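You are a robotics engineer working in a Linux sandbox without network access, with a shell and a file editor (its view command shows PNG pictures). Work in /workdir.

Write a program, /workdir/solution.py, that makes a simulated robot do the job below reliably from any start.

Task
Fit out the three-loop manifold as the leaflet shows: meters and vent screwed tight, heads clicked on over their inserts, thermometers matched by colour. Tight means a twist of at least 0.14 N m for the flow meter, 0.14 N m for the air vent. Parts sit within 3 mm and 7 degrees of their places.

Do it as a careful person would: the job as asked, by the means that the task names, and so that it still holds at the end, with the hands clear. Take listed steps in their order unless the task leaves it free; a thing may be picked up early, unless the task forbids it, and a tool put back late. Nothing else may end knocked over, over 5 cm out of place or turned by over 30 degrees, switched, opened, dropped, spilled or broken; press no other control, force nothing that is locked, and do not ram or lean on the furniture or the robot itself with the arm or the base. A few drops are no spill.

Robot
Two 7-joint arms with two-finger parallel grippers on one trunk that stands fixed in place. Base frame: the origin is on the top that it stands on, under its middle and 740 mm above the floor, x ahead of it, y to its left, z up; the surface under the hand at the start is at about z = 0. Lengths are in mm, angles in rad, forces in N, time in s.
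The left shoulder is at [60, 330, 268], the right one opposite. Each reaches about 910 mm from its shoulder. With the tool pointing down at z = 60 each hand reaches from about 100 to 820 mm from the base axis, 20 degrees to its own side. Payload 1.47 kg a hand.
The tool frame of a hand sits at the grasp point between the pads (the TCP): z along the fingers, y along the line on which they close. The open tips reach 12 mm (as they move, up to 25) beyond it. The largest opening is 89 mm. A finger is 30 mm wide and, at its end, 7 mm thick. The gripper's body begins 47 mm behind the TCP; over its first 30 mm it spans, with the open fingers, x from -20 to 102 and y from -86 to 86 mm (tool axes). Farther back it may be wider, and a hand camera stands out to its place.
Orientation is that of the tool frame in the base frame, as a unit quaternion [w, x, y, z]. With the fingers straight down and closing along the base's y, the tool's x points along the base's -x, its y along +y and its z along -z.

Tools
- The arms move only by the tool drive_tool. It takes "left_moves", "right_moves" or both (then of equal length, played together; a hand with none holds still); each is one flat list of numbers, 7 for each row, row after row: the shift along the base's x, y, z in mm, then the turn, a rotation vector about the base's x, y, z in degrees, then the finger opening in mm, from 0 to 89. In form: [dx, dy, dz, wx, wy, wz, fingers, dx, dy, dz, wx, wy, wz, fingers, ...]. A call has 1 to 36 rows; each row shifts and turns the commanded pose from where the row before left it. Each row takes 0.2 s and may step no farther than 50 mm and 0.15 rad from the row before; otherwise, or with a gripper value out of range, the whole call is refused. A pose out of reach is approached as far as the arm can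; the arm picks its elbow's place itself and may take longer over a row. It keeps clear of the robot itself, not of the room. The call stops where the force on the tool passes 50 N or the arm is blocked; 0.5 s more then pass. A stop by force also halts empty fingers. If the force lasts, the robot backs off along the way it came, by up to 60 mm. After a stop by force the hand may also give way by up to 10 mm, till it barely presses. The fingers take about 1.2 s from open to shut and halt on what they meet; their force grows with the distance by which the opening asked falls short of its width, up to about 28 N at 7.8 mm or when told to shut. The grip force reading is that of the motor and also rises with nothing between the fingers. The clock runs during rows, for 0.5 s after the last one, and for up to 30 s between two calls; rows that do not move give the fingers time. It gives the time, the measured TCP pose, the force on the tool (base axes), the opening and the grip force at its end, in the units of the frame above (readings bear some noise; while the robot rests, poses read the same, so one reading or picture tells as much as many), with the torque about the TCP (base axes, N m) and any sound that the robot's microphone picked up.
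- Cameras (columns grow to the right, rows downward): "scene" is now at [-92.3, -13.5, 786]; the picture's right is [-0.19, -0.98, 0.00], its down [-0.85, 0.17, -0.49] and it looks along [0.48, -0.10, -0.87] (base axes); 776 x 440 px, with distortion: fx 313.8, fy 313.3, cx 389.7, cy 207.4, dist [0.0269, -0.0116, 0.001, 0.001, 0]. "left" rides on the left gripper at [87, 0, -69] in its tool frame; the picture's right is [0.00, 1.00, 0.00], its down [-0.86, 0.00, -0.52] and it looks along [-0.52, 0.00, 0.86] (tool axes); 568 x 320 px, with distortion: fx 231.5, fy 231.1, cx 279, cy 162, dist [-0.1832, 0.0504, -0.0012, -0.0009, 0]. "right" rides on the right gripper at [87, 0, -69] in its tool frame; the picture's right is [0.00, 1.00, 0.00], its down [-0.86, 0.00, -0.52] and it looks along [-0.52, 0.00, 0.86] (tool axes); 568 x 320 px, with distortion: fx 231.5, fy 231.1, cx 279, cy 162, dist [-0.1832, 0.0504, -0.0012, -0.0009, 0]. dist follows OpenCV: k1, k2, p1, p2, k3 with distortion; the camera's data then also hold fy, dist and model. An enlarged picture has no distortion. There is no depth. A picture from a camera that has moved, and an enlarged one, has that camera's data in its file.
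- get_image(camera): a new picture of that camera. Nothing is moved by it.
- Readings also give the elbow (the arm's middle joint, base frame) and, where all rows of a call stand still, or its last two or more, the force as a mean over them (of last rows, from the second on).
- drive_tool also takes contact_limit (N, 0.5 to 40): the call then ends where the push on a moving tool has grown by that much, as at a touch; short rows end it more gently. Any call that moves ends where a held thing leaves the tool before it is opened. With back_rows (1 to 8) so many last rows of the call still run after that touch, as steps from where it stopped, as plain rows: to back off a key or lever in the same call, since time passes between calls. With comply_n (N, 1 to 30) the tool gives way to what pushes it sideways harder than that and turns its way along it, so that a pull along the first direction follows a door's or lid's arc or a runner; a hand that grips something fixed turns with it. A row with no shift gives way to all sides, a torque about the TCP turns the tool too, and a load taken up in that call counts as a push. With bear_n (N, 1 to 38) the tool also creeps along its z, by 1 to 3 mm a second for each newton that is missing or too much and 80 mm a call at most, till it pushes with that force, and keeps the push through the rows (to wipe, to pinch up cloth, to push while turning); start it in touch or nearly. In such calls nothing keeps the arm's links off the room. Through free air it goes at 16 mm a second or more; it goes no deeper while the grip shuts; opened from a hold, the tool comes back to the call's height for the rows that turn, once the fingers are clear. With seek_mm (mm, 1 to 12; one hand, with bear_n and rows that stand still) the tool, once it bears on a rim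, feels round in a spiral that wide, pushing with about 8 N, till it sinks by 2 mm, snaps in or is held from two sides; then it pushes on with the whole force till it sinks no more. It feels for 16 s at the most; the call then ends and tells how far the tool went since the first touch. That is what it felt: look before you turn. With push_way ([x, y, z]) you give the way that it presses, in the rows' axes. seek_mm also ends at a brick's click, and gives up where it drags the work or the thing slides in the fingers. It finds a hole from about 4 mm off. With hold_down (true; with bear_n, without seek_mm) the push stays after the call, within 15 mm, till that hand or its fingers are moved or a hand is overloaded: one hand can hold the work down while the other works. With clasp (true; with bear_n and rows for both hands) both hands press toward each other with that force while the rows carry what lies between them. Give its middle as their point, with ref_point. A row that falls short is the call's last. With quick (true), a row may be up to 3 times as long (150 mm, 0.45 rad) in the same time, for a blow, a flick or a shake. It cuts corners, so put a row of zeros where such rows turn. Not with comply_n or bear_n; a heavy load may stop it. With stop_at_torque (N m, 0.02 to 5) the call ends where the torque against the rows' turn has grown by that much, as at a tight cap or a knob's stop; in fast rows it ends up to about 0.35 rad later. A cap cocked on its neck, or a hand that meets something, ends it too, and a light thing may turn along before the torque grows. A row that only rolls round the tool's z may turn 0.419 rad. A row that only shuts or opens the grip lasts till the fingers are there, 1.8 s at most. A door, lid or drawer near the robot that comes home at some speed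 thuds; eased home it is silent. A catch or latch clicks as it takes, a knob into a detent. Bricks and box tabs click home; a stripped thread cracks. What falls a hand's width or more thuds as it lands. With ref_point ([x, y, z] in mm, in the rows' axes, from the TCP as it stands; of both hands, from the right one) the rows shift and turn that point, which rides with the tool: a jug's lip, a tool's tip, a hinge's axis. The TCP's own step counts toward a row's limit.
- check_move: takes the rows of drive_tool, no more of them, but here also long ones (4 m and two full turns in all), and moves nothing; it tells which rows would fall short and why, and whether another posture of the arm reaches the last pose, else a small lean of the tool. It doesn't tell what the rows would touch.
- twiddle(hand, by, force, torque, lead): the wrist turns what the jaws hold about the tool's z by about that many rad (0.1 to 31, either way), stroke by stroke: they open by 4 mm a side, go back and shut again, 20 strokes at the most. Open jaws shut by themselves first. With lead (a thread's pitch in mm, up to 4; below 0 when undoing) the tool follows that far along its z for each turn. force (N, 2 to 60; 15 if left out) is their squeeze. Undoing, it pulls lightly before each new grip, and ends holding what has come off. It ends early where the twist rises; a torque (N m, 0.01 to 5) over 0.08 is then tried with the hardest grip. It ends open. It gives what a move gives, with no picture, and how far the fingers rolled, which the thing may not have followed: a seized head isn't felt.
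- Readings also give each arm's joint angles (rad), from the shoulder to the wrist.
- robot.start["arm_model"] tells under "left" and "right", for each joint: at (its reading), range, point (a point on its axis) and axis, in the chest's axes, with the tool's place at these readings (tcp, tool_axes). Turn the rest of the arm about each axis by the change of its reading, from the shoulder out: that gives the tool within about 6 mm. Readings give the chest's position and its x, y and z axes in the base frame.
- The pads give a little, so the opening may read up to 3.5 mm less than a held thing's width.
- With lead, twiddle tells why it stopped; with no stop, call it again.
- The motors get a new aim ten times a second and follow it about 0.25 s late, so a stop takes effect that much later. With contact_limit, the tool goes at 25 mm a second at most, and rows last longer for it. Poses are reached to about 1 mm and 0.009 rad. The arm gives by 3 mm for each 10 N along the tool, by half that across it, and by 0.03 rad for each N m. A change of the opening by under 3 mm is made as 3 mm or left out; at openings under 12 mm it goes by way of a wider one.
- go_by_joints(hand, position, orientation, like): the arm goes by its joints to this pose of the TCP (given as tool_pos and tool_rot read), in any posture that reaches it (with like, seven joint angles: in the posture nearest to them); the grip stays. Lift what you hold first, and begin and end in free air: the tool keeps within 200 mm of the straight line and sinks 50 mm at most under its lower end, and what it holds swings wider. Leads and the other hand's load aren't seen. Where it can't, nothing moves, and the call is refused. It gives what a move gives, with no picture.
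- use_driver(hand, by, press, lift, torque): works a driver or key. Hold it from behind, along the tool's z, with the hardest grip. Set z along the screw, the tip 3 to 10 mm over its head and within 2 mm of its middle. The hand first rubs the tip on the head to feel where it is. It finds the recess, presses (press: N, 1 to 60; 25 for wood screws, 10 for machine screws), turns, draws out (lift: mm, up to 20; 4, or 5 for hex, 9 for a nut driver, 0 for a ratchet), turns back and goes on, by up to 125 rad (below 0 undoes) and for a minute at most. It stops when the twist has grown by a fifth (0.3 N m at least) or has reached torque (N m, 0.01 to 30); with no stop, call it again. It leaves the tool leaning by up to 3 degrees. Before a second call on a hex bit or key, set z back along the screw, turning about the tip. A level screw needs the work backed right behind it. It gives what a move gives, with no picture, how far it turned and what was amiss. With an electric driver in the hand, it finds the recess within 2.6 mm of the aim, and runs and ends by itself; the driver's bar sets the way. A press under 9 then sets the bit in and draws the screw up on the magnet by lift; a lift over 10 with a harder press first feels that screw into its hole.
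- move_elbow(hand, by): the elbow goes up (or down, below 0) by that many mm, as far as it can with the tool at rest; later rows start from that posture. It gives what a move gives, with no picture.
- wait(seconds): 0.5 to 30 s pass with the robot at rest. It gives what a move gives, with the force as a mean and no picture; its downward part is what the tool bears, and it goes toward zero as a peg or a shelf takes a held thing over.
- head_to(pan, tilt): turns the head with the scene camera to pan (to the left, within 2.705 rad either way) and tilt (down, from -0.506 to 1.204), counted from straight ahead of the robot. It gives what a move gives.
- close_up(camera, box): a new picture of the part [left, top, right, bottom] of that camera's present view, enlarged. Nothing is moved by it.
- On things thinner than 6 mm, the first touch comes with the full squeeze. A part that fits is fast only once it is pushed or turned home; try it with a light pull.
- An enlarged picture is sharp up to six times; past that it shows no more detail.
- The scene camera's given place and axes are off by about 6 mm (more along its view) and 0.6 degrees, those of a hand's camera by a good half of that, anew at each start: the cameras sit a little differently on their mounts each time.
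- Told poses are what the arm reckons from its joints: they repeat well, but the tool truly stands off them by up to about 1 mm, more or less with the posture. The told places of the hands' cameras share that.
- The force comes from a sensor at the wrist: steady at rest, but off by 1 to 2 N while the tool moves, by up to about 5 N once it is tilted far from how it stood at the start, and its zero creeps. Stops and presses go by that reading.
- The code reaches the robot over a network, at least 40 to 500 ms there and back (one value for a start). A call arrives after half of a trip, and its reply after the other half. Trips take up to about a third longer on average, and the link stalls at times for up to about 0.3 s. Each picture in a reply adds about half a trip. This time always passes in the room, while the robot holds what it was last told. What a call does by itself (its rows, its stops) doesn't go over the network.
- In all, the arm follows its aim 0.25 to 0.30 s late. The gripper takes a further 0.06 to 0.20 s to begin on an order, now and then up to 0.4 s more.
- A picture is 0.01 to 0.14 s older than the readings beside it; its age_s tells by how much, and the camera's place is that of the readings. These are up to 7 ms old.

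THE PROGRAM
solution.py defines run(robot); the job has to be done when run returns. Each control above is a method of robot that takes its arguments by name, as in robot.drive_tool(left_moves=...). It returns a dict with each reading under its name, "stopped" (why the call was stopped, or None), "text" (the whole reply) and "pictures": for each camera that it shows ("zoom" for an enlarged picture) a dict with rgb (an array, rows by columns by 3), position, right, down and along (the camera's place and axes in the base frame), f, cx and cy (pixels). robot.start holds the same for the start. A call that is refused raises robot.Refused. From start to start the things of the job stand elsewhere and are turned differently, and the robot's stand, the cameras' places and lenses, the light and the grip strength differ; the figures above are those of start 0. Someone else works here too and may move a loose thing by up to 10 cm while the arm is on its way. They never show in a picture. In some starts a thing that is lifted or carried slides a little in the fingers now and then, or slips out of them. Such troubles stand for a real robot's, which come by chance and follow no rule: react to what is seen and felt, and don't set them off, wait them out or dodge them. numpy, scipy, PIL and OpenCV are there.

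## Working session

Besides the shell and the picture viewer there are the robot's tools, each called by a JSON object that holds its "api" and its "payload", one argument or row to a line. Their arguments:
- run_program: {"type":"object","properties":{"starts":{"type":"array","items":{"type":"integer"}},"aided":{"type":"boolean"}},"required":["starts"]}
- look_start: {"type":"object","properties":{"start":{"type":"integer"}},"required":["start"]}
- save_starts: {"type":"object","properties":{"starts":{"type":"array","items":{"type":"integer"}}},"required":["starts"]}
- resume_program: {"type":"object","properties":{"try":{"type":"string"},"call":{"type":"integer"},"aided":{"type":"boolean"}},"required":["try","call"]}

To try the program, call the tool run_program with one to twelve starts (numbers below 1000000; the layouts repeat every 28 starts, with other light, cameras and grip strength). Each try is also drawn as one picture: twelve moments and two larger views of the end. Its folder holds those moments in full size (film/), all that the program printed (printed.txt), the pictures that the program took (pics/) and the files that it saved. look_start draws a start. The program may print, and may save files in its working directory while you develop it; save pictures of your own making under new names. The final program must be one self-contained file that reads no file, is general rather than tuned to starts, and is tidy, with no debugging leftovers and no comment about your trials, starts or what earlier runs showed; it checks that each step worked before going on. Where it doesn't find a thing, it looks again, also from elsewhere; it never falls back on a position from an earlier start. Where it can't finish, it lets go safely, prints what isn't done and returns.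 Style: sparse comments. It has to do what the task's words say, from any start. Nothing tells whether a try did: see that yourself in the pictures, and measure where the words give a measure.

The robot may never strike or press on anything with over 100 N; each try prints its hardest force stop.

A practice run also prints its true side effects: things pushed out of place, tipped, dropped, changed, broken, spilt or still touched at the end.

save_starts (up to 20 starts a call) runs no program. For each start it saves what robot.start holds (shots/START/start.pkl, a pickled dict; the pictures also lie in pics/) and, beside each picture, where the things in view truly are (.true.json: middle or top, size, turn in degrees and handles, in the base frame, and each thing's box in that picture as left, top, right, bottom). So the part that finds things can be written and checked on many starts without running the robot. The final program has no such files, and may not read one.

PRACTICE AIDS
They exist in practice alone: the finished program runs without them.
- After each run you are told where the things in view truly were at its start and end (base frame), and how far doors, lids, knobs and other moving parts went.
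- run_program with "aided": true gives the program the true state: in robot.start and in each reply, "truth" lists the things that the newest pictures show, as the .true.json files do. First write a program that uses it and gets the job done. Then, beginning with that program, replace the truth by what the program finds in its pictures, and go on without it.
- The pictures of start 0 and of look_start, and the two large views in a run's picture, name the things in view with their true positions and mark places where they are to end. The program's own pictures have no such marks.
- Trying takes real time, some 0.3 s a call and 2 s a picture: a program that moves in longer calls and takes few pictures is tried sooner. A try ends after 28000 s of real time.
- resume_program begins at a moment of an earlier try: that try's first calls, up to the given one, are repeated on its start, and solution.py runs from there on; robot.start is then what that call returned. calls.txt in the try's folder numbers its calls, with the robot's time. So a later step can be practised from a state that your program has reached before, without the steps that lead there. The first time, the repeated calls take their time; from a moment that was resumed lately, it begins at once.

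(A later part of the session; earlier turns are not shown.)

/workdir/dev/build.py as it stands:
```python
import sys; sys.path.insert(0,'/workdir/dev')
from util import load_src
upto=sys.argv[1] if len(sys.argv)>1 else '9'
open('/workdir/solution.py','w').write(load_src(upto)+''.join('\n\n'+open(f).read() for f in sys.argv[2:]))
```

```bash
cd /workdir; cat src/8_plan.py
```

```text
# ---------------------------------------------------------------- choosing grasps

STEEPEST = rad(67)
AZIMUTHS = rad(np.arange(0, 360, 15))
RELEASE = 9
MARGINS = (1.3, 2.5, 4.5, 7.0)      # choices for the play of each finger on its way down
HOIST = 5                           # a gripped part is raised so much before it is slid


@dataclass(eq=False)
class Hold:
    """A part between the pads: the tool's pose in the part's frame."""
    kind: Kind
    p: np.ndarray
    R: np.ndarray
    width: float
    cost: float = 0.0
    is_firm: bool = True

    def part_at(self, p, R):
        """The part's pose when the tool has this one."""
        return p - R @ self.R.T @ self.p, R @ self.R.T

    @property
    def balls(self):
        body = self.kind.body
        balls = np.array([(0, 0, z, r + 1) for z0, z1, r, *_ in body.tiers
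                          for z in np.linspace(z0 + 3, z1 - 3, int((z1 - z0) / 14) + 2)])
        return np.hstack([(balls[:, :3] - self.p) @ self.R, balls[:, 3:]])


@cache
def side_holds(kind):
    """Ways to hold a part across its axis."""
    found = []
    for rank, (z0, z1, r) in enumerate(kind.grips):
        tip, balls = tip_reach(2 * r), hand_balls(2 * r + 3.2)
        line = Z * np.linspace(z0, z1, 30)[:, None]
        anchors = np.linspace(z0, z1, 7)[1::2] if z1 - z0 > 20 else [(z0 + z1) / 2]
        leans = rad([0, 15, 28, 37, 45, 53, 62, 76, 90, 105, 120, 135, 150, 165, 180])
        for lean, flip, anchor, across, depth in grid(leans, (0, np.pi), anchors, (-9, -4.5, 0, 4.5, 9), (2, 5, 9, 15)):
            R = spin(1, lean) @ DOWN @ spin(2, flip)
            p = Z * anchor - R @ vec(across, 0, tip - depth)
            x, _, z = ((line - p) @ R).T
            inset = np.min([15 - np.abs(x), tip - z, z - tip + PAD_LENGTH], 0)
            length = (z1 - z0) * (inset > 1.5).mean()
            if length > 6 and (distance(kind.body.shapes, carried(balls, p, R), 50) - balls[:, 3]).min() > 1.3:
                cost = 0.08 * max(min(z1 - z0, 20) - length, 0) + 0.1 * max(8 - inset.max(), 0) + 0.01 * abs(across)
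                found.append(Hold(kind, p, R, 2 * r, cost + 1.5 * rank))
    return found


@cache
def pinches(kind):
    """Ways to pinch a lying part askew or by its ends; they serve to move it aside."""
    found = []
    middle = Z * kind.body.length / 2
    skin = kind.body.surface(1.0) - middle
    for skew in rad([angle for angle in range(10, 360, 10) if angle != 180]):
        R = spin(1, np.pi / 2) @ DOWN @ spin(2, skew)
        x, y, z = (skin @ R).T
        ends = [(x[end], z[end]) for end in (y < y.min() + 1.2, y > y.max() - 1.2)]
        width = 2 * round(np.ptp(y) / 2)
        for across, depth in grid(np.arange(-16, 17, 4), (0, 3, 7, 11)):
            insets = [np.minimum(15 - np.abs(x + across), depth + 1 - z) for x, z in ends]
            touches = [x[inset > 2.5] for (x, _), inset in zip(ends, insets)]
            if all(map(len, touches)):
                askew = np.abs(touches[0][:, None] - touches[1]).min() / width
                cost = 1.0 + 3 * askew + 0.2 * max(8 - min(map(max, insets)), 0)
                if askew < 0.45:
                    p = middle - R @ vec(across, -(y.min() + y.max()) / 2, tip_reach(width) - depth)
                    found.append(Hold(kind, p, R, width, cost, is_firm=False))
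    return found


@cache
def straddles(kind):
    """Ways to set the finger tips astride a lying part, or else shut on top of it; they serve to slide it."""
    found = []
    z0, z1, r = kind.grips[0]
    leans, anchors = rad([-50, -35, -22, -10, 0, 10, 22, 35, 50]), np.linspace(z0, z1, 5)[1:4]
    for gap, skews, cost in ((1.2 * r, (0, 180), 0.0), (0.0, range(0, 360, 15), 2.0)):
        for lean, skew, anchor in grid(leans, rad(skews), anchors):
            R = spin(1, np.pi / 2) @ DOWN @ spin(2, skew) @ spin(1, lean)
            edge = vec(-15 * np.sign(lean), 0, tip_reach(gap))
            p = vec(np.sqrt(r ** 2 - gap ** 2 / 4), 0, anchor) - R @ edge
            found.append(Hold(kind, p, R, gap, cost + abs(lean), is_firm=False))
    return found


@cache
def touches(kind):
    """Ways to set the finger tips on top of a part: upright, or else leaning on their edge."""
    opening, top = (8, 26) if kind is INSERT else (0, kind.body.length)
    found = [Hold(kind, Z * (top + tip_reach(opening)), DOWN, opening)]
    for lean, flip in grid(rad([20, 32, 42]), (0, np.pi)):
        R = spin(1, lean) @ DOWN @ spin(2, flip)
        edge = vec(-15 * np.sign(R[2, 0]), 0, tip_reach(opening))
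        found.append(Hold(kind, Z * top - R @ edge, R, opening, 2.0))
    return found


def top_hold(kind):
    """The way to hold a part from above, for screwing it."""
    low, high, radius = kind.grips[0]
    return Hold(kind, Z * (max(low + 1, high - 24) + tip_reach(2 * radius)), DOWN, 2 * radius)


def way_up(R):
    """The way in which a tool rises without moving across its pads."""
    return unit(Z - R[..., 2:, 1] * R[..., 1])


def leeway(shapes, p, R, openings, rises=(0,)):
    """The clearance of the hand at tool poses (n) over these finger openings and heights above them."""
    balls = np.vstack([hand_balls(opening)[:None if k == 0 else -24] for k, opening in enumerate(openings)])
    centres = carried(balls, p, R)
    up = way_up(R)[:, None]
    return np.min([clearance(shapes, centres + rise * up, balls[:, 3], 8) for rise in rises], 0)


def slid(points, pivot, slides):
    """Where points (n, 3) come to by slides (m, 3): shifts along x and y, and a turn about the pivot."""
    return carried(points - pivot, pivot + slides * (1, 1, 0), spin(2, slides[:, 2]))


class WaysOut:
    """The slides that give an overhung part the wanted room for being lifted, the best first, with their costs."""

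    def __init__(self, shapes, part, wanted):
        self.shapes = [shape for shape in shapes if shape.distance(part.middle[None])[0] < 220]
        self.pivot, self.wanted = part.middle, wanted
        skin = np.pad(part.p + part.kind.body.surface(6.0) @ part.R.T, ((0, 0), (0, 1)))
        slides = np.zeros((1, 3))
        is_in_holder = distance(self.shapes, skin[:, :3], 1).min() < -6
        self.is_overhung = not is_in_holder and self.blockage(skin, slides)[0] > 1.2
        if self.is_overhung:
            slides = grid(np.arange(-36, 37, 4), np.arange(-36, 37, 4), rad(np.arange(-60, 61, 15)))
            slides = slides[self.passable(skin, slides, 0.5)]
        costs = self.blockage(skin, slides) + 0.02 * norm(slides[:, :2], axis=1) + 0.6 * np.abs(slides[:, 2])
        order = np.argsort(costs)
        self.slides, self.costs = slides[order], costs[order]

    def passable(self, balls, slides, play):
        """The indices of the slides on which these balls keep the play, or else as much as they have."""
        centres = balls[:, :3] + HOIST * Z
        at_start = np.minimum(distance(self.shapes, centres, 60), centres[:, 2])
        radii = np.minimum(balls[:, 3] + play, at_start - 0.3)
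        rows = np.arange(len(slides))
        for share in vec(8, 4, 2, 6, 1, 3, 5, 7) / 8:
            rows = rows[clearance(self.shapes, slid(centres, self.pivot, share * slides[rows]), radii, 1) >= 0]
        return rows

    def blockage(self, balls, slides):
        """For each slide: the cost of the room that these balls then lack on their way up."""
        centres = slid(balls[:, :3], self.pivot, slides)
        return 0.8 * sum(self.wanted - clearance(self.shapes, centres + rise * Z, balls[:, 3], self.wanted)
                         for rise in (14, 24, 36, 50, 64))

    def best_for(self, p, R, opening):
        """The best slide for a hand that holds the part at this pose, and what it costs more than the best of all."""
        balls = hand_balls(opening)
        balls = np.hstack([carried(balls, p, R), balls[:, 3:]])
        slides, costs = np.vstack([self.slides[:150], 0 * Z]), np.append(self.costs[:150], self.costs[-1])
        rows = self.passable(balls, slides, 1.5)
        costs = costs[rows] + self.blockage(balls, slides[rows])
        return slides[rows[costs.argmin()]], costs.min() - self.costs[0]


@dataclass
class Stand:
    """A tool pose at the work, and the posture above it from which the hand goes straight there."""
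    p: np.ndarray
    R: np.ndarray
    rise: float
    q: np.ndarray
    cost: float


@dataclass
class Grasp:
    """How an arm takes a part, how it slides it out if it is overhung, and where it lets go of it."""
    cost: float
    arm: Arm = None
    hold: Hold = None
    opening: float = 0.0
    stand: Stand = None
    setting: Stand = None
    slide: np.ndarray = None


@dataclass
class Goals:
    """Poses in which a part may be left; onward(place, axis) tells how awkward it then is to go on."""
    places: np.ndarray
    turns: np.ndarray
    costs: np.ndarray
    onward: Callable = None


class Planner:
    """Finds how one arm takes a part and, if there are goals, sets it down at one of them."""

    def __init__(self, arm, shapes, goals=None):
        self.arm, self.shapes, self.goals = arm, shapes + TRUNK, goals
        self.reaches, self.settings = {}, {}

    def stand(self, p, R, rise):
        key = tuple((p / 25).round()), tuple(R.round(2).ravel())
        if key not in self.reaches:
            low, cost = self.arm.posture(p, R, pull=0.01)
            high = None if low is None else self.arm.posture(p + rise * way_up(R), R, near=low, pull=2.0)[0]
            cost += self.arm.doubt(p, R) + 0.004 * max(norm(p - self.arm.shoulder) - 600, 0)
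            self.reaches[key] = cost if high is not None and np.abs(high - low).max() < 0.7 else np.inf, low
        cost, low = self.reaches[key]
        return Stand(p, R, rise, low, cost)

    def setting(self, hold):
        """The best stand for letting go of a part that is held like this."""
        if hold not in self.settings:
            places, turns, onward = self.goals.places, self.goals.turns, self.goals.onward
            p, R = places + turns @ hold.p, turns @ hold.R
            tilts = np.arccos(np.clip(-R[:, 2, 2], -1, 1))
            rows = np.flatnonzero((tilts < STEEPEST + 0.1) & (np.abs(R[:, 2, 1]) < 0.3))
            room = leeway(self.shapes, p[rows], R[rows], (hold.width + RELEASE, hold.width), (0, 14, 35))
            costs = self.goals.costs[rows] + 0.12 * (8 - room) + 0.5 * tilts[rows] ** 2
            best = Stand(None, None, 0, None, np.inf)
            for k in np.argsort(costs):
                if room[k] > 1.5 and costs[k] < best.cost - 0.2:
                    stand = self.stand(p[rows[k]], R[rows[k]], max(70, 125 - p[rows[k], 2]))
                    stand.cost += costs[k]
                    if onward and stand.cost < best.cost:
                        stand.cost += onward(places[rows[k]], turns[rows[k], :, 2])
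                    best = min(best, stand, key=lambda choice: choice.cost)
            self.settings[hold] = best
        return self.settings[hold]

    def grasp(self, part, holds, rolls, ways_out=None):
        """The best way to take a part by one of these holds; after failures other ways get their chance."""
        turns = part.R @ spin(2, rolls)
        usable = [hold for hold in holds
                  if not self.goals or ((self.goals.turns @ hold.R)[:, 2, 2] < -np.cos(STEEPEST)).any()]
        if not usable or norm(part.middle - self.arm.shoulder) > 820:
            return Grasp(np.inf)
        which = np.repeat(np.arange(len(usable)), len(turns))
        p = np.concatenate([part.p + turns @ hold.p for hold in usable])
        R = np.concatenate([turns @ hold.R for hold in usable])
        widths = np.array([hold.width for hold in usable])[which]
        tilts, slopes = np.arccos(np.clip(-R[:, 2, 2], -1, 1)), np.abs(R[:, 2, 1])
        costs = np.array([hold.cost for hold in usable])[which] + 0.5 * tilts ** 2 + 2.5 * slopes
        costs += 0.5 * min(part.failures, 3) * DICE.random(len(costs))
        lowest = p[:, 2] + tip_reach(widths) * R[:, 2, 2] - 15.5 * np.abs(R[:, 2, 0]) - (widths / 2 + 9) * slopes
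        rows = np.flatnonzero((tilts < STEEPEST) & (slopes < 0.53) & (lowest > 1.5))
        rows = rows[np.argsort(costs[rows])]
        near = [shape for shape in self.shapes if shape.distance(part.middle[None])[0] < 300]
        costs += ways_out.costs[0] if ways_out else 0
        best = Grasp(np.inf)
        for start in range(0, len(rows), 400):
            chunk = rows[start:start + 400]
            if costs[chunk[0]] + 1.0 > best.cost:
                break
            slack, openings = np.zeros(len(chunk)), np.zeros(len(chunk))
            for width in np.unique(widths[chunk]):
                for lesser, margin in zip((0,) + MARGINS, MARGINS):
                    ok = np.flatnonzero((widths[chunk] == width) & (slack >= lesser))
                    opening = width + 2 * margin
                    room = leeway(near, p[chunk[ok]], R[chunk[ok]], (opening, width))
                    ok, room = ok[room > 1], room[room > 1]
                    above = leeway(near + part.shapes, p[chunk[ok]], R[chunk[ok]], (opening,), (12, 28, 50))
                    room = np.minimum(np.minimum(room, above), margin)
                    better = room > slack[ok] - 0.3
                    slack[ok[better]], openings[ok[better]] = room[better], opening
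            totals = costs[chunk] + 0.11 * np.maximum(5.5 - slack, 0) ** 2
            for k in np.argsort(totals):
                if slack[k] > 1 and totals[k] + 1.0 < best.cost:
                    row, hold = chunk[k], usable[which[chunk[k]]]
                    stand = self.stand(p[row], R[row], max(55, 85 - lowest[row]))
                    total, slide = totals[k] + stand.cost, None
                    if ways_out and total < best.cost:
                        slide, extra = ways_out.best_for(p[row], R[row], hold.width)
                        total += extra
                    setting = self.setting(hold) if self.goals and total < best.cost else None
                    total += setting.cost if setting else 0
                    if total < best.cost:
                        best = Grasp(total, self.arm, hold, openings[k], stand, setting, slide)
        return best


def best_grasp(planners, part, holds):
    """The best way for any of the planners to grip a part and lift it."""
    if not planners:
        return Grasp(np.inf)
    ways_out = WaysOut(planners[0].shapes, part, 1.5)
    grasps = [planner.grasp(part, holds, AZIMUTHS, ways_out if ways_out.is_overhung else None) for planner in planners]
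    return min(grasps, key=lambda grasp: grasp.cost)


def awkwardness(planners, kind, holds):
    """Gives the function that tells how hard it is for the planners to take a part from a pose."""
    @cache
    def cost(*pose):
        return np.clip(best_grasp(planners, Part(kind, vec(*pose[:3]), unit(vec(*pose[3:]))), holds).cost - 3, 0, 8)

    return lambda place, axis: cost(*place.round(1), *axis.round(3))


def port_goals(foot):
    return Goals(np.tile(foot, (len(AZIMUTHS), 1)), spin(2, AZIMUTHS), np.zeros(len(AZIMUTHS)))


def table_goals(part, spots, onward):
    """Poses in which a part lies or stands at these spots; on its head only if it is so already."""
    body = part.kind.body
    tilts = rad([90, 0, max(part.kind.tilts)] if part.axis[2] < -0.5 else [90, 0])
    rank, azimuth, tilt = grid(np.arange(len(spots)), AZIMUTHS[::3], tilts).T
    turns = spin(2, azimuth) @ spin(1, -tilt)
    axes = turns[:, :, 2]
    middles = spots[rank.astype(int)] * (1, 1, 0) + body.rest_height(axes[:, 2])[:, None] * Z
    wobble = {HEAD: 0.5, INSERT: 1.5}.get(part.kind, 5)
    return Goals(middles - axes * body.length / 2, turns, 0.15 * rank + wobble * (tilt == 0), onward)


def slide_goals(shapes, part, onward):
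    """Poses with more room round them to which a part can be slid."""
    ways_out = WaysOut(shapes, part, 30)
    slides, costs = ways_out.slides, ways_out.costs
    chosen = []
    for k, slide in enumerate(slides * (1, 1, 25)):
        if len(chosen) < 16 and all(norm(slide - other) > 9 for other in [0, *slides[chosen] * (1, 1, 25)]):
            chosen.append(k)
    places = slid(part.p[None], part.middle, slides[chosen])[:, 0]
    return Goals(places, spin(2, slides[chosen, 2]) @ part.R, 0.075 * costs[chosen], onward)
```

```bash
cd /workdir; cat src/9_job.py; cat dev/harness.py; cat /tmp/t.py
```

```text
# ---------------------------------------------------------------- the job

TWIST, LEAD = 0.28, 1.5     # N m to which threads are tightened, mm per turn
APPROACH = 26               # height over a mouth at which a held part is measured for the last time
DETOUR = 2.5                # cost of putting a part down and taking it anew
HOPELESS = 17               # cost from which a part counts as hemmed in


def fit_hold(hold, view, p, R):
    """The hold as a view from the hand at this pose shows it; the part may have slid down between the pads.

    Fitted are its slide, its shifts across and along the pads, its twist, and the error of the camera's depth.
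    """
    foot, axes = hold.part_at(p, R)
    pivot, sag = p + 12 * R[:, 2], -way_up(R)
    ways = np.stack([sag, R[:, 1], np.cross(sag, R[:, 1]), np.zeros(3), R @ GAZE], 1)

    def pose_of(x):
        twist = turn(R[:, 1] * x[3])
        return pivot + ways @ x + twist @ (foot - pivot), twist @ axes

    def fit_from(x, sigma, spans):
        return fit_edges(hold.kind.body, [view], pose_of, x, sigma, spans)

    best = fit_from(np.zeros(5), vec(1.2, 0.3, 1.0, 0.02, 2), (2.5, 1.2))
    for enough, slides in ((0.75, (0, 6)), (0.45, (12, 18, 24))):
        if best.support < enough:
            fits = [fit_from(vec(slide, 0, 0, angle, 0), vec(4, 0.3, 1.5, 0.15, 2), (4, 2, 1.2))
                    for slide, angle in grid(slides, (-0.2, 0, 0.2))]
            best = max([best] + fits, key=lambda fit: fit.support + 0.07 * (fit is best) - 0.011 * abs(fit.x[0]))
    seen, axes = pose_of(best.x * (1, 1, 1, 1, 0))
    if best.support < 0.3 or (norm(seen - foot) < 1.5 and abs(best.x[3]) < 0.045):
        return hold
    return replace(hold, p=(p - seen) @ axes, R=axes.T @ R)


def line_up(arm, hold, foot):
    """The tool pose at which a part, held like this, stands upright with its foot at a point."""
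    p, R = arm.pose
    R = between(hold.part_at(p, R)[1][:, 2], Z) @ R
    return foot + R @ hold.R.T @ hold.p, R


class Fitter:
    """Brings the parts to their ports one by one and fastens them."""

    def __init__(self, robot):
        self.bench = Bench(robot)

    def fit_out(self):
        self.bench.take_stock()
        for port in self.bench.ports:
            self.complete(port)

    def complete(self, port):
        impasses = 0
        for attempt in range(24):
            try:
                if port.part is None:
                    self.fetch(port, attempt)
                if port.part:
                    return self.fasten(port)
            except Trouble as trouble:
                print(f"{port.kind.name}: {trouble}")
                self.recover()
                impasses += isinstance(trouble, Impasse)
                if impasses == 5:
                    break
        raise Trouble(f"the {port.kind.name} could not be fitted")

    def recover(self):
        """Leaves both hands empty and in free air."""
        for arm in self.bench.arms:
            for _ in range(3):
                with suppress(Trouble):
                    if self.still_holds(arm):
                        self.put_down(arm)
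            with suppress(Trouble):
                if arm.hold:
                    self.lower(arm, arm.pose[0] * (1, 1, 0))
                arm.withdraw()
            arm.above = None

    # ------------------------------------------------------------ taking

    def fetch(self, port, attempt):
        """Brings a part nearer to its port: into it if it can be gripped for that, else to a better place."""
        part = self.bench.locate(port.kind)
        shapes = self.bench.obstacles(part)
        direct = best_grasp(self.port_planners(part, shapes), part, side_holds(part.kind))
        aside = self.plan_aside(part, shapes) if direct.cost > DETOUR + 1 else direct
        part.failures += 1
        if min(direct.cost, aside.cost) > HOPELESS:
            self.unblock(part)
        elif direct.cost > aside.cost + DETOUR + attempt:
            self.move_aside(part, aside)
        else:
            self.take(part, direct)
            self.set_in(direct.arm, port, direct.setting)

    def port_planners(self, part, shapes):
        port = next(port for port in self.bench.ports if port.kind is part.kind and not port.is_done)
        return [Planner(arm, shapes, port_goals(port.foot(port.kind.entry))) for arm in self.bench.arms_for(port.mouth)]

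    def table_planners(self, part, shapes, arms):
        """Planners for leaving a part on the table, so that it is easy to take from there to its port."""
        onward = awkwardness(self.port_planners(part, self.bench.obstacles(part)), part.kind, side_holds(part.kind))
        return [Planner(arm, shapes, table_goals(part, self.bench.free_spots(arm, part), onward)) for arm in arms]

    def plan_aside(self, part, shapes):
        return best_grasp(self.table_planners(part, shapes, self.bench.arms_for(part.middle)), part,
                          side_holds(part.kind) + pinches(part.kind))

    def plan_slide(self, part):
        """The best way to slide a part to where it is easy to grip."""
        shapes, arms = self.bench.obstacles(part), self.bench.arms_for(part.middle)
        takers = [Planner(arm, shapes) for arm in arms]
        goals = slide_goals(shapes, part, awkwardness(takers, part.kind, side_holds(part.kind) + pinches(part.kind)))
        grasps = [Planner(arm, self.bench.cores(part), goals).grasp(part, straddles(part.kind), [0]) for arm in arms]
        return min(grasps, key=lambda grasp: grasp.cost, default=Grasp(np.inf))

    def unblock(self, part):
        """Frees a part that is hemmed in: clears a neighbour away, takes it with little play, or slides it out."""
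        bench = self.bench
        for other in sorted(bench.parts, key=lambda other: norm(other.middle - part.middle))[1:3]:
            if (other.failures < 3 and bench.is_wanted(other.kind)
                    and self.plan_aside(part, bench.obstacles(part, other)).cost < HOPELESS):
                grasp = self.plan_aside(other, bench.obstacles(other))
                if grasp.cost < HOPELESS:
                    other.failures += 1
                    return self.move_aside(other, grasp)
        tight, slide = self.plan_aside(part, bench.cores(part)), self.plan_slide(part)
        if tight.cost < slide.cost:
            self.move_aside(part, tight)
        elif slide.arm:
            self.slide(part, slide)
        else:
            raise Impasse("it cannot be gripped")

    def move_aside(self, part, grasp):
        self.take(part, grasp)
        self.put_down(grasp.arm, grasp.setting)

    def slide(self, part, grasp):
        """Sets the finger tips astride a part and slides it."""
        arm, stand = grasp.arm, grasp.stand
        arm.grip(grasp.hold.width)
        arm.hover(stand)
        arm.missed.append(stand)
        arm.glide(stand.p + 12 * way_up(stand.R), stand.R, step=5, contact_limit=4)
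        if arm.glide(stand.p - 6 * way_up(stand.R), step=1.2, contact_limit=3) and norm(arm.pose[0] - stand.p) < 5:
            foot, axes = grasp.hold.part_at(grasp.setting.p, grasp.setting.R)
            shift = (foot - part.p) * (1, 1, 0)
            twist = between(unit(part.axis * (1, 1, 0)), unit(axes[:, 2] * (1, 1, 0)))
            p, R = arm.pose
            arm.glide(p - 1.5 * Z)
            arm.glide(part.p + shift + twist @ (p - part.p) - 2 * Z, twist @ R, step=3, contact_limit=10)
            self.bench.parts.remove(part)
            self.bench.parts.append(replace(part, p=part.p + shift, axis=twist @ part.axis))
        arm.withdraw()

    def take(self, part, grasp):
        bench, arm, hold, stand = self.bench, grasp.arm, grasp.hold, grasp.stand
        arm.grip(grasp.opening)
        arm.hover(stand)
        seen = refine(part, [arm.view(part.middle, 55)], bench.obstacles(part))
        shift = (seen.middle - part.middle) @ stand.R[:, 1]
        if (seen.score < 0.25 and part.failures < 3) or abs(shift) > 4:
            raise Trouble("it is no longer where it was")
        target = stand.p + stand.R[:, 1] * shift * (seen.score > 0.4) * 0.7
        arm.glide(target + stand.rise * (way_up(stand.R) + arm.lean), stand.R)
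        if arm.glide(target, step=3, contact_limit=4) and norm(arm.pose[0] - target) > 2.5:
            arm.missed.append(stand)
            raise Trouble("the fingers met something on their way down")
        gap = arm.grip(0)
        if not (hold.width - 4 < gap < hold.width + 2 if hold.is_firm else gap > 8):
            arm.missed += [stand] * (gap > 2.5)
            arm.grip(max(grasp.opening, gap + 4))
            raise Trouble(f"the fingers shut to {gap:.0f} mm, not on the part as planned")
        p, R = arm.pose
        miss = (p - stand.p) @ R * (1, 0, 1)
        arm.hold = replace(hold, p=hold.p + hold.R @ miss)
        bench.parts.remove(part)
        if grasp.slide is not None and not self.ease_out(arm, part, grasp.slide):
            arm.missed.append(stand)
            self.lower(arm, vec(*arm.pose[0][:2], p[2] - 2))
            raise Trouble("it is caught under something")
        arm.withdraw()

    def ease_out(self, arm, part, slide):
        """Slides a gripped part out from under what overhangs it and raises it; tells whether it came free."""
        p, R = arm.pose
        arm.glide(p + HOIST * Z, step=1.5, contact_limit=4)
        arm.glide(slid(p[None], part.middle, slide[None])[0, 0] + HOIST * Z, spin(2, slide[2]) @ R, step=3,
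                  contact_limit=6)
        return not arm.glide(arm.pose[0] + 45 * way_up(arm.pose[1]), step=3, contact_limit=6)

    # ------------------------------------------------------------ carrying and putting

    def still_holds(self, arm):
        if arm.hold and arm.gap < arm.hold.width - 4:
            self.bench.link.call("wait", seconds=1)
            if arm.gap < 2.5:
                self.bench.last_seen[arm.hold.kind] = arm.pose[0]
                arm.hold = None
            else:
                arm.hold = replace(arm.hold, width=arm.gap, is_firm=False)
        return arm.hold is not None

    def measure_hold(self, arm):
        """Checks how the part sits in the fingers; tells how far its foot has strayed from what was thought."""
        if not self.still_holds(arm):
            raise Trouble("it slipped out of the fingers")
        before = self.held_part(arm)
        if arm.hold.is_firm:
            arm.hold = fit_hold(arm.hold, arm.view(before.middle, 45), *arm.pose)
        return norm(self.held_part(arm).p - before.p)

    def held_part(self, arm):
        foot, axes = arm.hold.part_at(*arm.pose)
        return Part(arm.hold.kind, foot, axes[:, 2], CREDIBLE + 0.2)

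    def carry(self, arm, goals, stand):
        """Brings the held part over the stand, or else over the best of the goals that the arm gets to."""
        for _ in range(4):
            stand = stand or Planner(arm, self.bench.obstacles(), goals).setting(arm.hold)
            if stand.p is None:
                break
            with suppress(Trouble):
                arm.hover(stand)
                return stand
            self.measure_hold(arm)
            stand = None
        raise Trouble("it cannot be brought to its place as it is held")

    def let_go(self, arm):
        arm.hold = None
        arm.grip(min(arm.gap + RELEASE, WIDEST))

    def lower(self, arm, target):
        """Lowers the held part until it bears on something, and leaves it there."""
        arm.above = arm.above or arm.pose[0][2]
        arm.glide(target, step=2, contact_limit=3)
        if self.still_holds(arm):
            self.bench.parts.append(self.held_part(arm))
            self.let_go(arm)
        arm.withdraw()

    def put_down(self, arm, stand=None):
        arm.withdraw()
        if self.measure_hold(arm) > 4:
            stand = None
        planner, = self.table_planners(self.held_part(arm), self.bench.obstacles(), [arm])
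        stand = self.carry(arm, planner.goals, stand)
        arm.glide(stand.p + 22 * way_up(stand.R), stand.R, step=10, contact_limit=5)
        self.lower(arm, stand.p - 20 * way_up(stand.R))

    def set_in(self, arm, port, stand):
        """Puts the held part into the mouth of its port and lets go."""
        kind, goals = port.kind, port_goals(port.foot(port.kind.entry))
        self.carry(arm, goals, stand if self.measure_hold(arm) < 4 else None)
        for _ in range(4):
            if not arm.hold.is_firm:
                break
            stopped = arm.glide(*line_up(arm, arm.hold, port.foot(-APPROACH)), step=10, contact_limit=5)
            if self.measure_hold(arm) > 4:
                self.carry(arm, goals, None)
            elif not stopped and self.enter(arm, port):
                if kind is INSERT:
                    arm.press(22, self.held_part(arm).p[2] - port.foot(kind.seat + 1)[2])
                port.fill(kind.entry)
                self.let_go(arm)
                return arm.withdraw()
        raise Trouble("it does not go into the port")

    def enter(self, arm, port):
        """Lowers the held part into the mouth, feeling round for it if need be; tells whether it is in."""
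        def is_in():
            return arm.gap < 2.5 or port.mouth[2] - self.held_part(arm).p[2] > port.kind.caught

        arm.glide(*line_up(arm, arm.hold, port.foot(4 - APPROACH)), step=3)
        arm.glide(arm.pose[0] - (APPROACH + port.kind.entry) * Z, step=1.8, contact_limit=3)
        arm.push(9, 7)
        if not is_in():
            arm.drive(arm.rows_to(arm.pose[0]) * 4, seek_mm=5, bear_n=6, push_way=[0, 0, -1])
        return is_in()

    # ------------------------------------------------------------ fastening

    def come_over(self, port):
        """Brings a hand over the part in a port; gives its arm and the way in which it is to touch the part."""
        bench, kind = self.bench, port.kind
        goals = port_goals(port.foot(kind.seat))
        ways = [(top_hold(kind), touches(kind)[0])] if kind in (METER, VENT) else [(t, t) for t in touches(kind)]
        for _ in range(4):
            planners = [Planner(arm, bench.obstacles(port.part), goals) for arm in bench.arms_for(port.mouth)]
            choices = [(planner.setting(hold), planner.arm, touch) for planner in planners for hold, touch in ways]
            stand, arm, touch = min(choices, key=lambda way: way[0].cost + 0.7 * way[1].is_parked + way[2].cost)
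            if stand.p is None:
                break
            with suppress(Trouble):
                arm.grip(touch.width)
                arm.hover(stand)
                return arm, touch
        raise Trouble("no hand gets over its port")

    def feel(self, arm, port, touch):
        """Sets the finger tips on the part in a port; tells how far it stands above its seat."""
        seated, R = line_up(arm, touch, port.foot(port.kind.seat))
        above = seated + (port.kind.seat + 10) * Z
        if arm.pose[0][2] < above[2] - 3:
            arm.glide(vec(*arm.pose[0][:2], above[2]), step=8)
        arm.glide(above, R, step=12, contact_limit=4)
        arm.grip(touch.width)
        arm.glide(seated - 6 * Z, step=1.5, contact_limit=2.5)
        excess = arm.pose[0][2] - seated[2]
        if excess < -4:
            port.part = None
            self.bench.last_seen[port.kind] = port.mouth
            raise Trouble("it is not in its port")
        port.fill(port.kind.seat - excess)
        return excess

    def screw(self, arm, port):
        """Turns the part in a port until it is tight."""
        hold = top_hold(port.kind)
        arm.glide(arm.pose[0] + 7 * Z)
        arm.grip(hold.width + 13)
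        target = port.part.p + hold.p
        if arm.glide(target, step=3, contact_limit=4) and norm(arm.pose[0] - target) > 2.5:
            raise Trouble("the fingers do not get round it")
        for _ in range(4):
            reply = self.bench.link.call("twiddle", hand=arm.hand, by=25, force=15, torque=TWIST, lead=LEAD)
            arm.opening = arm.gap
            if "rose to the torque" in reply["text"]:
                return
        raise Trouble("it does not get tight")

    def fasten(self, port):
        """Screws or presses the part in a port home, and feels that it is."""
        arm, touch = self.come_over(port)
        excess = self.feel(arm, port, touch)
        if port.kind in (METER, VENT):
            self.screw(arm, port)
            excess = self.feel(arm, port, touch)
        else:
            is_fast = port.kind is not HEAD
            for force in (34, 43) if port.kind in (INSERT, HEAD) else (6, 12):
                if excess > 1.2 or not is_fast:
                    is_fast |= arm.press(force, excess + 3)
                    excess = self.feel(arm, port, touch)
        arm.withdraw()
        if excess > 2:
            raise Trouble(f"it stands {excess:.0f} mm above its seat")
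        port.is_done = True


def run(robot):
    fitter = Fitter(robot)
    try:
        fitter.fit_out()
    except Trouble as trouble:
        print(f"Stopped: {trouble}")
        fitter.recover()
    for arm in fitter.bench.arms:
        with suppress(Trouble):
            arm.park()
    missing = [kind.name for k, (kind, _) in enumerate(PORTS)
               if not fitter.bench.ports or not fitter.bench.ports[k].is_done]
    print("Not done: " + ", ".join(missing) if missing else "The manifold is fitted out.")
# ---- dev harness
import pickle as _pk, time as _tm, traceback as _tb, os as _os
_LOG = open('log.txt', 'w'); _S = dict(truth=[], pic=0, n=0, link=None); _os.makedirs('dump', exist_ok=True)
def L(*a):
    t = _S['link'].state['t'] if _S['link'] else 0
    print(f"{t:6.1f} #{_S['n']}", *a, file=_LOG, flush=True)
def _r(v, d=1): return np.round(np.asarray(v, float), d).tolist()
def _sh(s): return (s.centre, s.R, s.half, s.is_round)
def _vw(v): return dict(camera=v.camera, told=v.told, f=v.f, centre=v.centre, jpg=cv2.imencode('.png', v.raw)[1], eye=v.eye, R=v.R, gain=v.gain_, blinds=[_sh(s) for s in v.blinds], truth=v.truth_)
def _pt(p): return (p.kind.name, p.p, p.axis, p.score, p.at_rest, p.sightings)
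def _dump(tag, **k):
    name = f"{tag}_{_S['n']}_{len(_os.listdir('dump'))}"; _pk.dump(k, open(f'dump/{name}.pkl', 'wb')); return name
def _true(name, c, truth=None):
    T = [t for t in (truth or _S['truth']) if t['name'] == name]
    if not T: return 'T?'
    t = min(T, key=lambda t: norm(np.subtract(t['centre'], c)))
    return f"err {_r(c - np.array(t['centre']))} Ttilt {t['tilt']}"
def _ps(p, truth=None): return f"{p.kind.name} {_r(p.middle, 0)} tilt {np.degrees(angle_of(p.axis, Z)):.0f} sc {p.score:.2f} n{p.sightings} rest{int(p.at_rest)} {_true(p.kind.name, p.middle, truth)}"
_call = Link.call
def _c(self, name, **k):
    _S['link'] = self
    q0 = k.get('like') and self.state[k['hand'] + '_joint angles']; t0 = self.state['t']
    try: r = _call(self, name, **k)
    except Trouble as e: L('  REFUSED', k.get('hand'), str(e)[-45:], 'from', q0 and _r(q0, 3), 'to', q0 and _r(k['like'], 3)); raise
    if q0:
        q1 = r[k['hand'] + '_joint angles']; odd = np.abs(np.subtract(q1, k['like'])).max() > 0.6
        if odd or r['stopped']: L('    go_by', 'ODD' * int(odd), k['hand'][0], r[k['hand'] + '_tool_pos'], 'from', _r(q0, 3), 'to', _r(k['like'], 3), _r(q1, 2) if odd else '', f"dt {r['t'] - t0:.1f} dq {np.abs(np.subtract(q1, q0)).max():.1f}", r['stopped'] or '')
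    _S['n'] += 1
    if r.get('truth') and r.get('pictures'): _S['truth'] = r['truth']
    h = k.get('hand') or ('left' if 'left_moves' in k else 'right' if 'right_moves' in k else None)
    ex = [l[:110] for l in r['text'].split('\n') if l.startswith(('stopped', 'heard', 'fingers rolled', 'strokes')) or 'went since' in l]
    if name == 'check_move':
        if 'every row' not in r['text']: L('  check', r['text'][:300])
    elif h and not q0 and (ex or not _S.get('quiet')):
        mv = k.get(h + '_moves'); d = _r(np.reshape(mv, (-1, 7)).sum(0)[:6]) if mv else ''
        L('   ', name[:5], h[0], d, {a: b for a, b in k.items() if a not in ('hand', 'position', 'orientation', 'like') and 'moves' not in a} or '', '->', r[h + '_tool_pos'], 'gap', r[h + '_finger_gap'], 'F', r[h + '_ft_force'], ex or '')
    return r
Link.call = _c
_bal = View.balance
def _b(self, gain): self.gain_ = np.array(gain); self.truth_ = getattr(self, 'truth_', _S['truth']); _bal(self, gain)
View.balance = _b
_fp = find_parts
def find_parts(views, known, supports, near=None):
    t0 = _tm.process_time(); out = _fp(views, known, supports, near); truth = [t for v in views for t in v.truth_]
    L('FIND', len(views), near and _r(near[0], 0), f'{_tm.process_time() - t0:.1f}s', _dump('find', views=[_vw(v) for v in views], known=[_sh(s) for s in known], supports=[_sh(s) for s in supports], near=near, out=[_pt(p) for p in out]))
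    for p in out: L('      ', _ps(p, truth))
    return out
_fh = find_holder
def find_holder(half, views, known, before=None):
    s, h = _fh(half, views, known, before); L('HOLDER', _r(half), f'{s:.2f}', _r(h.centre), f'{np.degrees(rotvec(h.R)[2]):.0f}', _true('valve holder' if half[0] > 50 else 'meter holder', h.centre, [t for v in views for t in v.truth_])); return s, h
_fm = fit_manifold
def fit_manifold(views, p, R):
    o = _fm(views, p, R); L('MANIFOLD', len(views), _r(p), _r(o[0]), _r(np.degrees(rotvec(o[1])[2])), {h: _r(m * (1, 1, 1, 57, 57, 57), 2) for h, m in o[2].items()}); return o
_fo = fit_hold
def fit_hold(hold, view, p, R):
    global fit_edges
    fe = fit_edges; fits = []
    def spy(*a, **k): f = fe(*a, **k); fits.append(f); return f
    fit_edges = spy
    try: new = _fo(hold, view, p, R)
    finally: fit_edges = fe
    m = lambda h: h.part_at(p, R)[0] + h.part_at(p, R)[1][:, 2] * h.kind.body.length / 2
    L('HOLD', hold.kind.name, 'sup', _r([f.support for f in fits], 2), 'dfoot', _r(new.part_at(p, R)[0] - hold.part_at(p, R)[0]), 'dang', _r(np.degrees(angle_of(new.R[2], hold.R[2]))), 'before', _true(hold.kind.name, m(hold)), 'after', _true(hold.kind.name, m(new)), 'tilt', _r(np.degrees(angle_of(new.part_at(p, R)[1][:, 2], Z))),
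      _dump('hold', view=_vw(view), p=p, R=R, hold=(hold.kind.name, hold.p, hold.R, hold.width), new=(new.p, new.R)))
    return new
def _wrap(cls, name, show):
    f = getattr(cls, name)
    def g(self, *a, **k):
        L(name.upper(), show(self, *a, **k))
        try: out = f(self, *a, **k)
        except Trouble as e: L('!!', name, e); raise
        if isinstance(out, float): L('  =', name, round(out, 1))
        return out
    setattr(cls, name, g)
_tl = lambda R: f"tilt {np.degrees(np.arccos(np.clip(-R[2, 2], -1, 1))):.0f}"
_wrap(Fitter, 'take', lambda s, part, g: f"{_ps(part)} arm {g.arm.hand} cost {g.cost:.1f} w {g.hold.width} firm {g.hold.is_firm} open {g.opening} at {_r(g.stand.p)} {_tl(g.stand.R)} set {_r(g.setting.p)} {_tl(g.setting.R)}")
_wrap(Fitter, 'fetch', lambda s, port, n: f"{port.kind.name} {n}")
_wrap(Fitter, 'set_in', lambda s, arm, port, st: _r(port.mouth))
_wrap(Fitter, 'put_down', lambda s, *a: '')
_wrap(Fitter, 'unblock', lambda s, *a: '')
_wrap(Fitter, 'let_go', lambda s, arm: f"foot {_r(s.held_part(arm).p)}")
_wrap(Fitter, 'enter', lambda s, arm, port: _r(port.mouth))
_wrap(Arm, 'hover', lambda s, st: f"{s.hand} {_r(st.p, 0)} {_tl(st.R)}")
_wrap(Fitter, 'fasten', lambda s, port: port.kind.name)
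_wrap(Fitter, 'feel', lambda s, arm, port, t: _tl(arm.pose[1]))
_wrap(Fitter, 'recover', lambda s: '')
_wrap(Bench, 'search', lambda s, kind: kind.name)
_pr = Arm.press
def _p(self, force, depth):
    _S['quiet'] = True; tr = []; dr = self.drive; p0, f0 = self.pose[0], self.force
    def spy(*a, **k): r = dr(*a, **k); tr.append((self.pose[0] - p0, self.force - f0, self.gap)); return r
    self.drive = spy
    try: out = _pr(self, force, depth)
    finally: del self.drive; _S['quiet'] = False
    if tr: L('PRESS', self.hand[0], force, _r(depth), 'snap' * out, 'Fz', [int(f[2]) for _, f, _ in tr], 'lat', _r(max(norm(f[:2]) for _, f, _ in tr)), 'drift', _r(max(norm(p[:2]) for p, _, _ in tr)), 'sunk', _r(-tr[-1][0][2]), 'gap', tr[-1][2])
    return out
Arm.press = _p
_bg = best_grasp
def best_grasp(planners, part, holds, **k):
    import sys
    who = sys._getframe(1).f_code.co_name
    if who == 'cost': return _bg(planners, part, holds, **k)
    t0 = _tm.process_time(); g = _bg(planners, part, holds, **k); b = _S['bench']
    L('PLAN', who, part.kind.name, len(holds), f'cost {g.cost:.1f} {_tm.process_time() - t0:.1f}s', _dump('plan', part=_pt(part), parts=[_pt(p) for p in b.parts], ports=[(p.kind.name, p.mouth, p.part and _pt(p.part), p.is_done) for p in b.ports], manifold=[_sh(s) for s in b.manifold], clutter=[_sh(s) for s in b.clutter], holders=[_sh(s) for s in b.holders], overview=_vw(b.overview), span=b.span, state={k: v for k, v in b.link.state.items() if k.startswith(('left_', 'right_'))}) if g.cost > 4 else '')
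    return g
_fo0 = Fitter.fit_out
def _fo1(self): _S['bench'] = self.bench; _fo0(self)
Fitter.fit_out = _fo1
_wrap(Fitter, 'slide', lambda s, part, g: f"{_ps(part)} arm {g.arm.hand} cost {g.cost:.1f} at {_r(g.stand.p)} {_tl(g.stand.R)} set {_r(g.setting.p)}")
_wrap(Arm, 'step_along', lambda s, r: _r(s.joints, 2))
_fw = Arm.follow
def _f(self, a, b):
    ok = _fw(self, a, b)
    if not ok: L('    STRAY', self.hand[0], _r(b, 2), _r(self.joints, 2), _r(self.pose[0] - link_frames(self.hand, b)[7][0]), _r(rotvec(self.pose[1] @ link_frames(self.hand, b)[7][1].T), 3))
    return ok
Arm.follow = _f
_tr = Arm.travel
def _t(self, goal):
    t0 = _S['link'].state['t'] if _S['link'] else 0; _S['quiet'] = True
    try: _tr(self, goal)
    except Trouble as e: L('!! travel', self.hand, e, 'from', _r(self.joints, 3), 'to', _r(goal, 3), _r(link_frames(self.hand, goal)[7][0], 0)); raise
    finally: _S['quiet'] = False
    d = np.abs(self.joints - goal).max()
    L('    TRAVEL', 'ODD' * int(d > .4), self.hand[0], _r(self.pose[0], 0), f"dev {d:.2f} dt {_S['link'].state['t'] - t0:.1f}", *((_r(goal, 2), _r(self.joints, 2)) if d > .2 else ()))
Arm.travel = _t
_rf = refine
def refine(part, views, blinds):
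    out = _rf(part, views, blinds)
    import sys
    if sys._getframe(1).f_code.co_name != 'identify':
        L('LAST', _ps(out), 'shift', _r(out.middle - part.middle), _dump('last', views=[_vw(v) for v in views], part=_pt(part), out=_pt(out), blinds=[_sh(s) for s in blinds]))
    return out
_run = run
def run(robot):
    t0 = _tm.time()
    try: _run(robot)
    except Exception: L(_tb.format_exc()); print(_tb.format_exc()[-900:])
    b = _S.get('bench')
    if b and b.ports:
        _S['link'].call('get_image', camera='scene'); bad = []
        for port in b.ports:
            c = port.foot(port.kind.seat) + Z * port.kind.body.length / 2
            T = [t for t in _S['truth'] if t['name'] == port.kind.name and norm(c - t['centre']) < 30]
            L('END', port.kind.name, [(_r(t['centre'] - c), t['tilt']) for t in T])
            if T and (norm(T[0]['centre'] - c) > 2 or T[0]['tilt'] > 3): bad.append((port.kind.name, _r(T[0]['centre'] - c), T[0]['tilt']))
        if bad: print('OFF', bad)
    print(f"sim {_S['link'].state['t']:.0f} real {_tm.time() - t0:.0f} cpu {_tm.process_time():.0f}")
exec(open('/workdir/dev/logs.py').read())
np.set_printoptions(suppress=True,precision=1,linewidth=170)
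D=dump('037_start65','plan_281'); rng=np.random.default_rng(0)
for i in range(14):
    f,part=mkfitter(D); b=f.bench
    m=vec(285,-273,28)+vec(*rng.normal(0,1.2,2),0); ax=spin(2,rng.normal(0,.05))@unit(vec(-.56,-.83,0))
    if i>=12: m,ax=vec(303,-261,28),heading(rad(-142+(i-12)*8),np.pi/2)
    p=replace(part,p=m-30*ax,axis=ax); b.parts[b.parts.index(part)]=p
    t=time.time(); g=f.plan_aside(p,b.obstacles(p)); s=''
    if g.cost>17: s=f'tight {f.plan_aside(p,b.cores(p)).cost:.1f} slide {f.plan_slide(p).cost:.1f}'
    print(m,round(g.cost,1),f'{time.time()-t:.0f}s',g.arm and (g.arm.hand,g.hold.width,g.opening,g.stand.p,round(np.degrees(np.arctan2(g.stand.R[0,1],abs(g.stand.R[1,1])))),g.slide),s)
```

```bash
cd /workdir; python3 dev/build.py 9 dev/harness.py && python3 -c "import ast;ast.parse(open('solution.py').read());print('ok')"; wc -l solution.py
```

```text
ok
2481 solution.py
```

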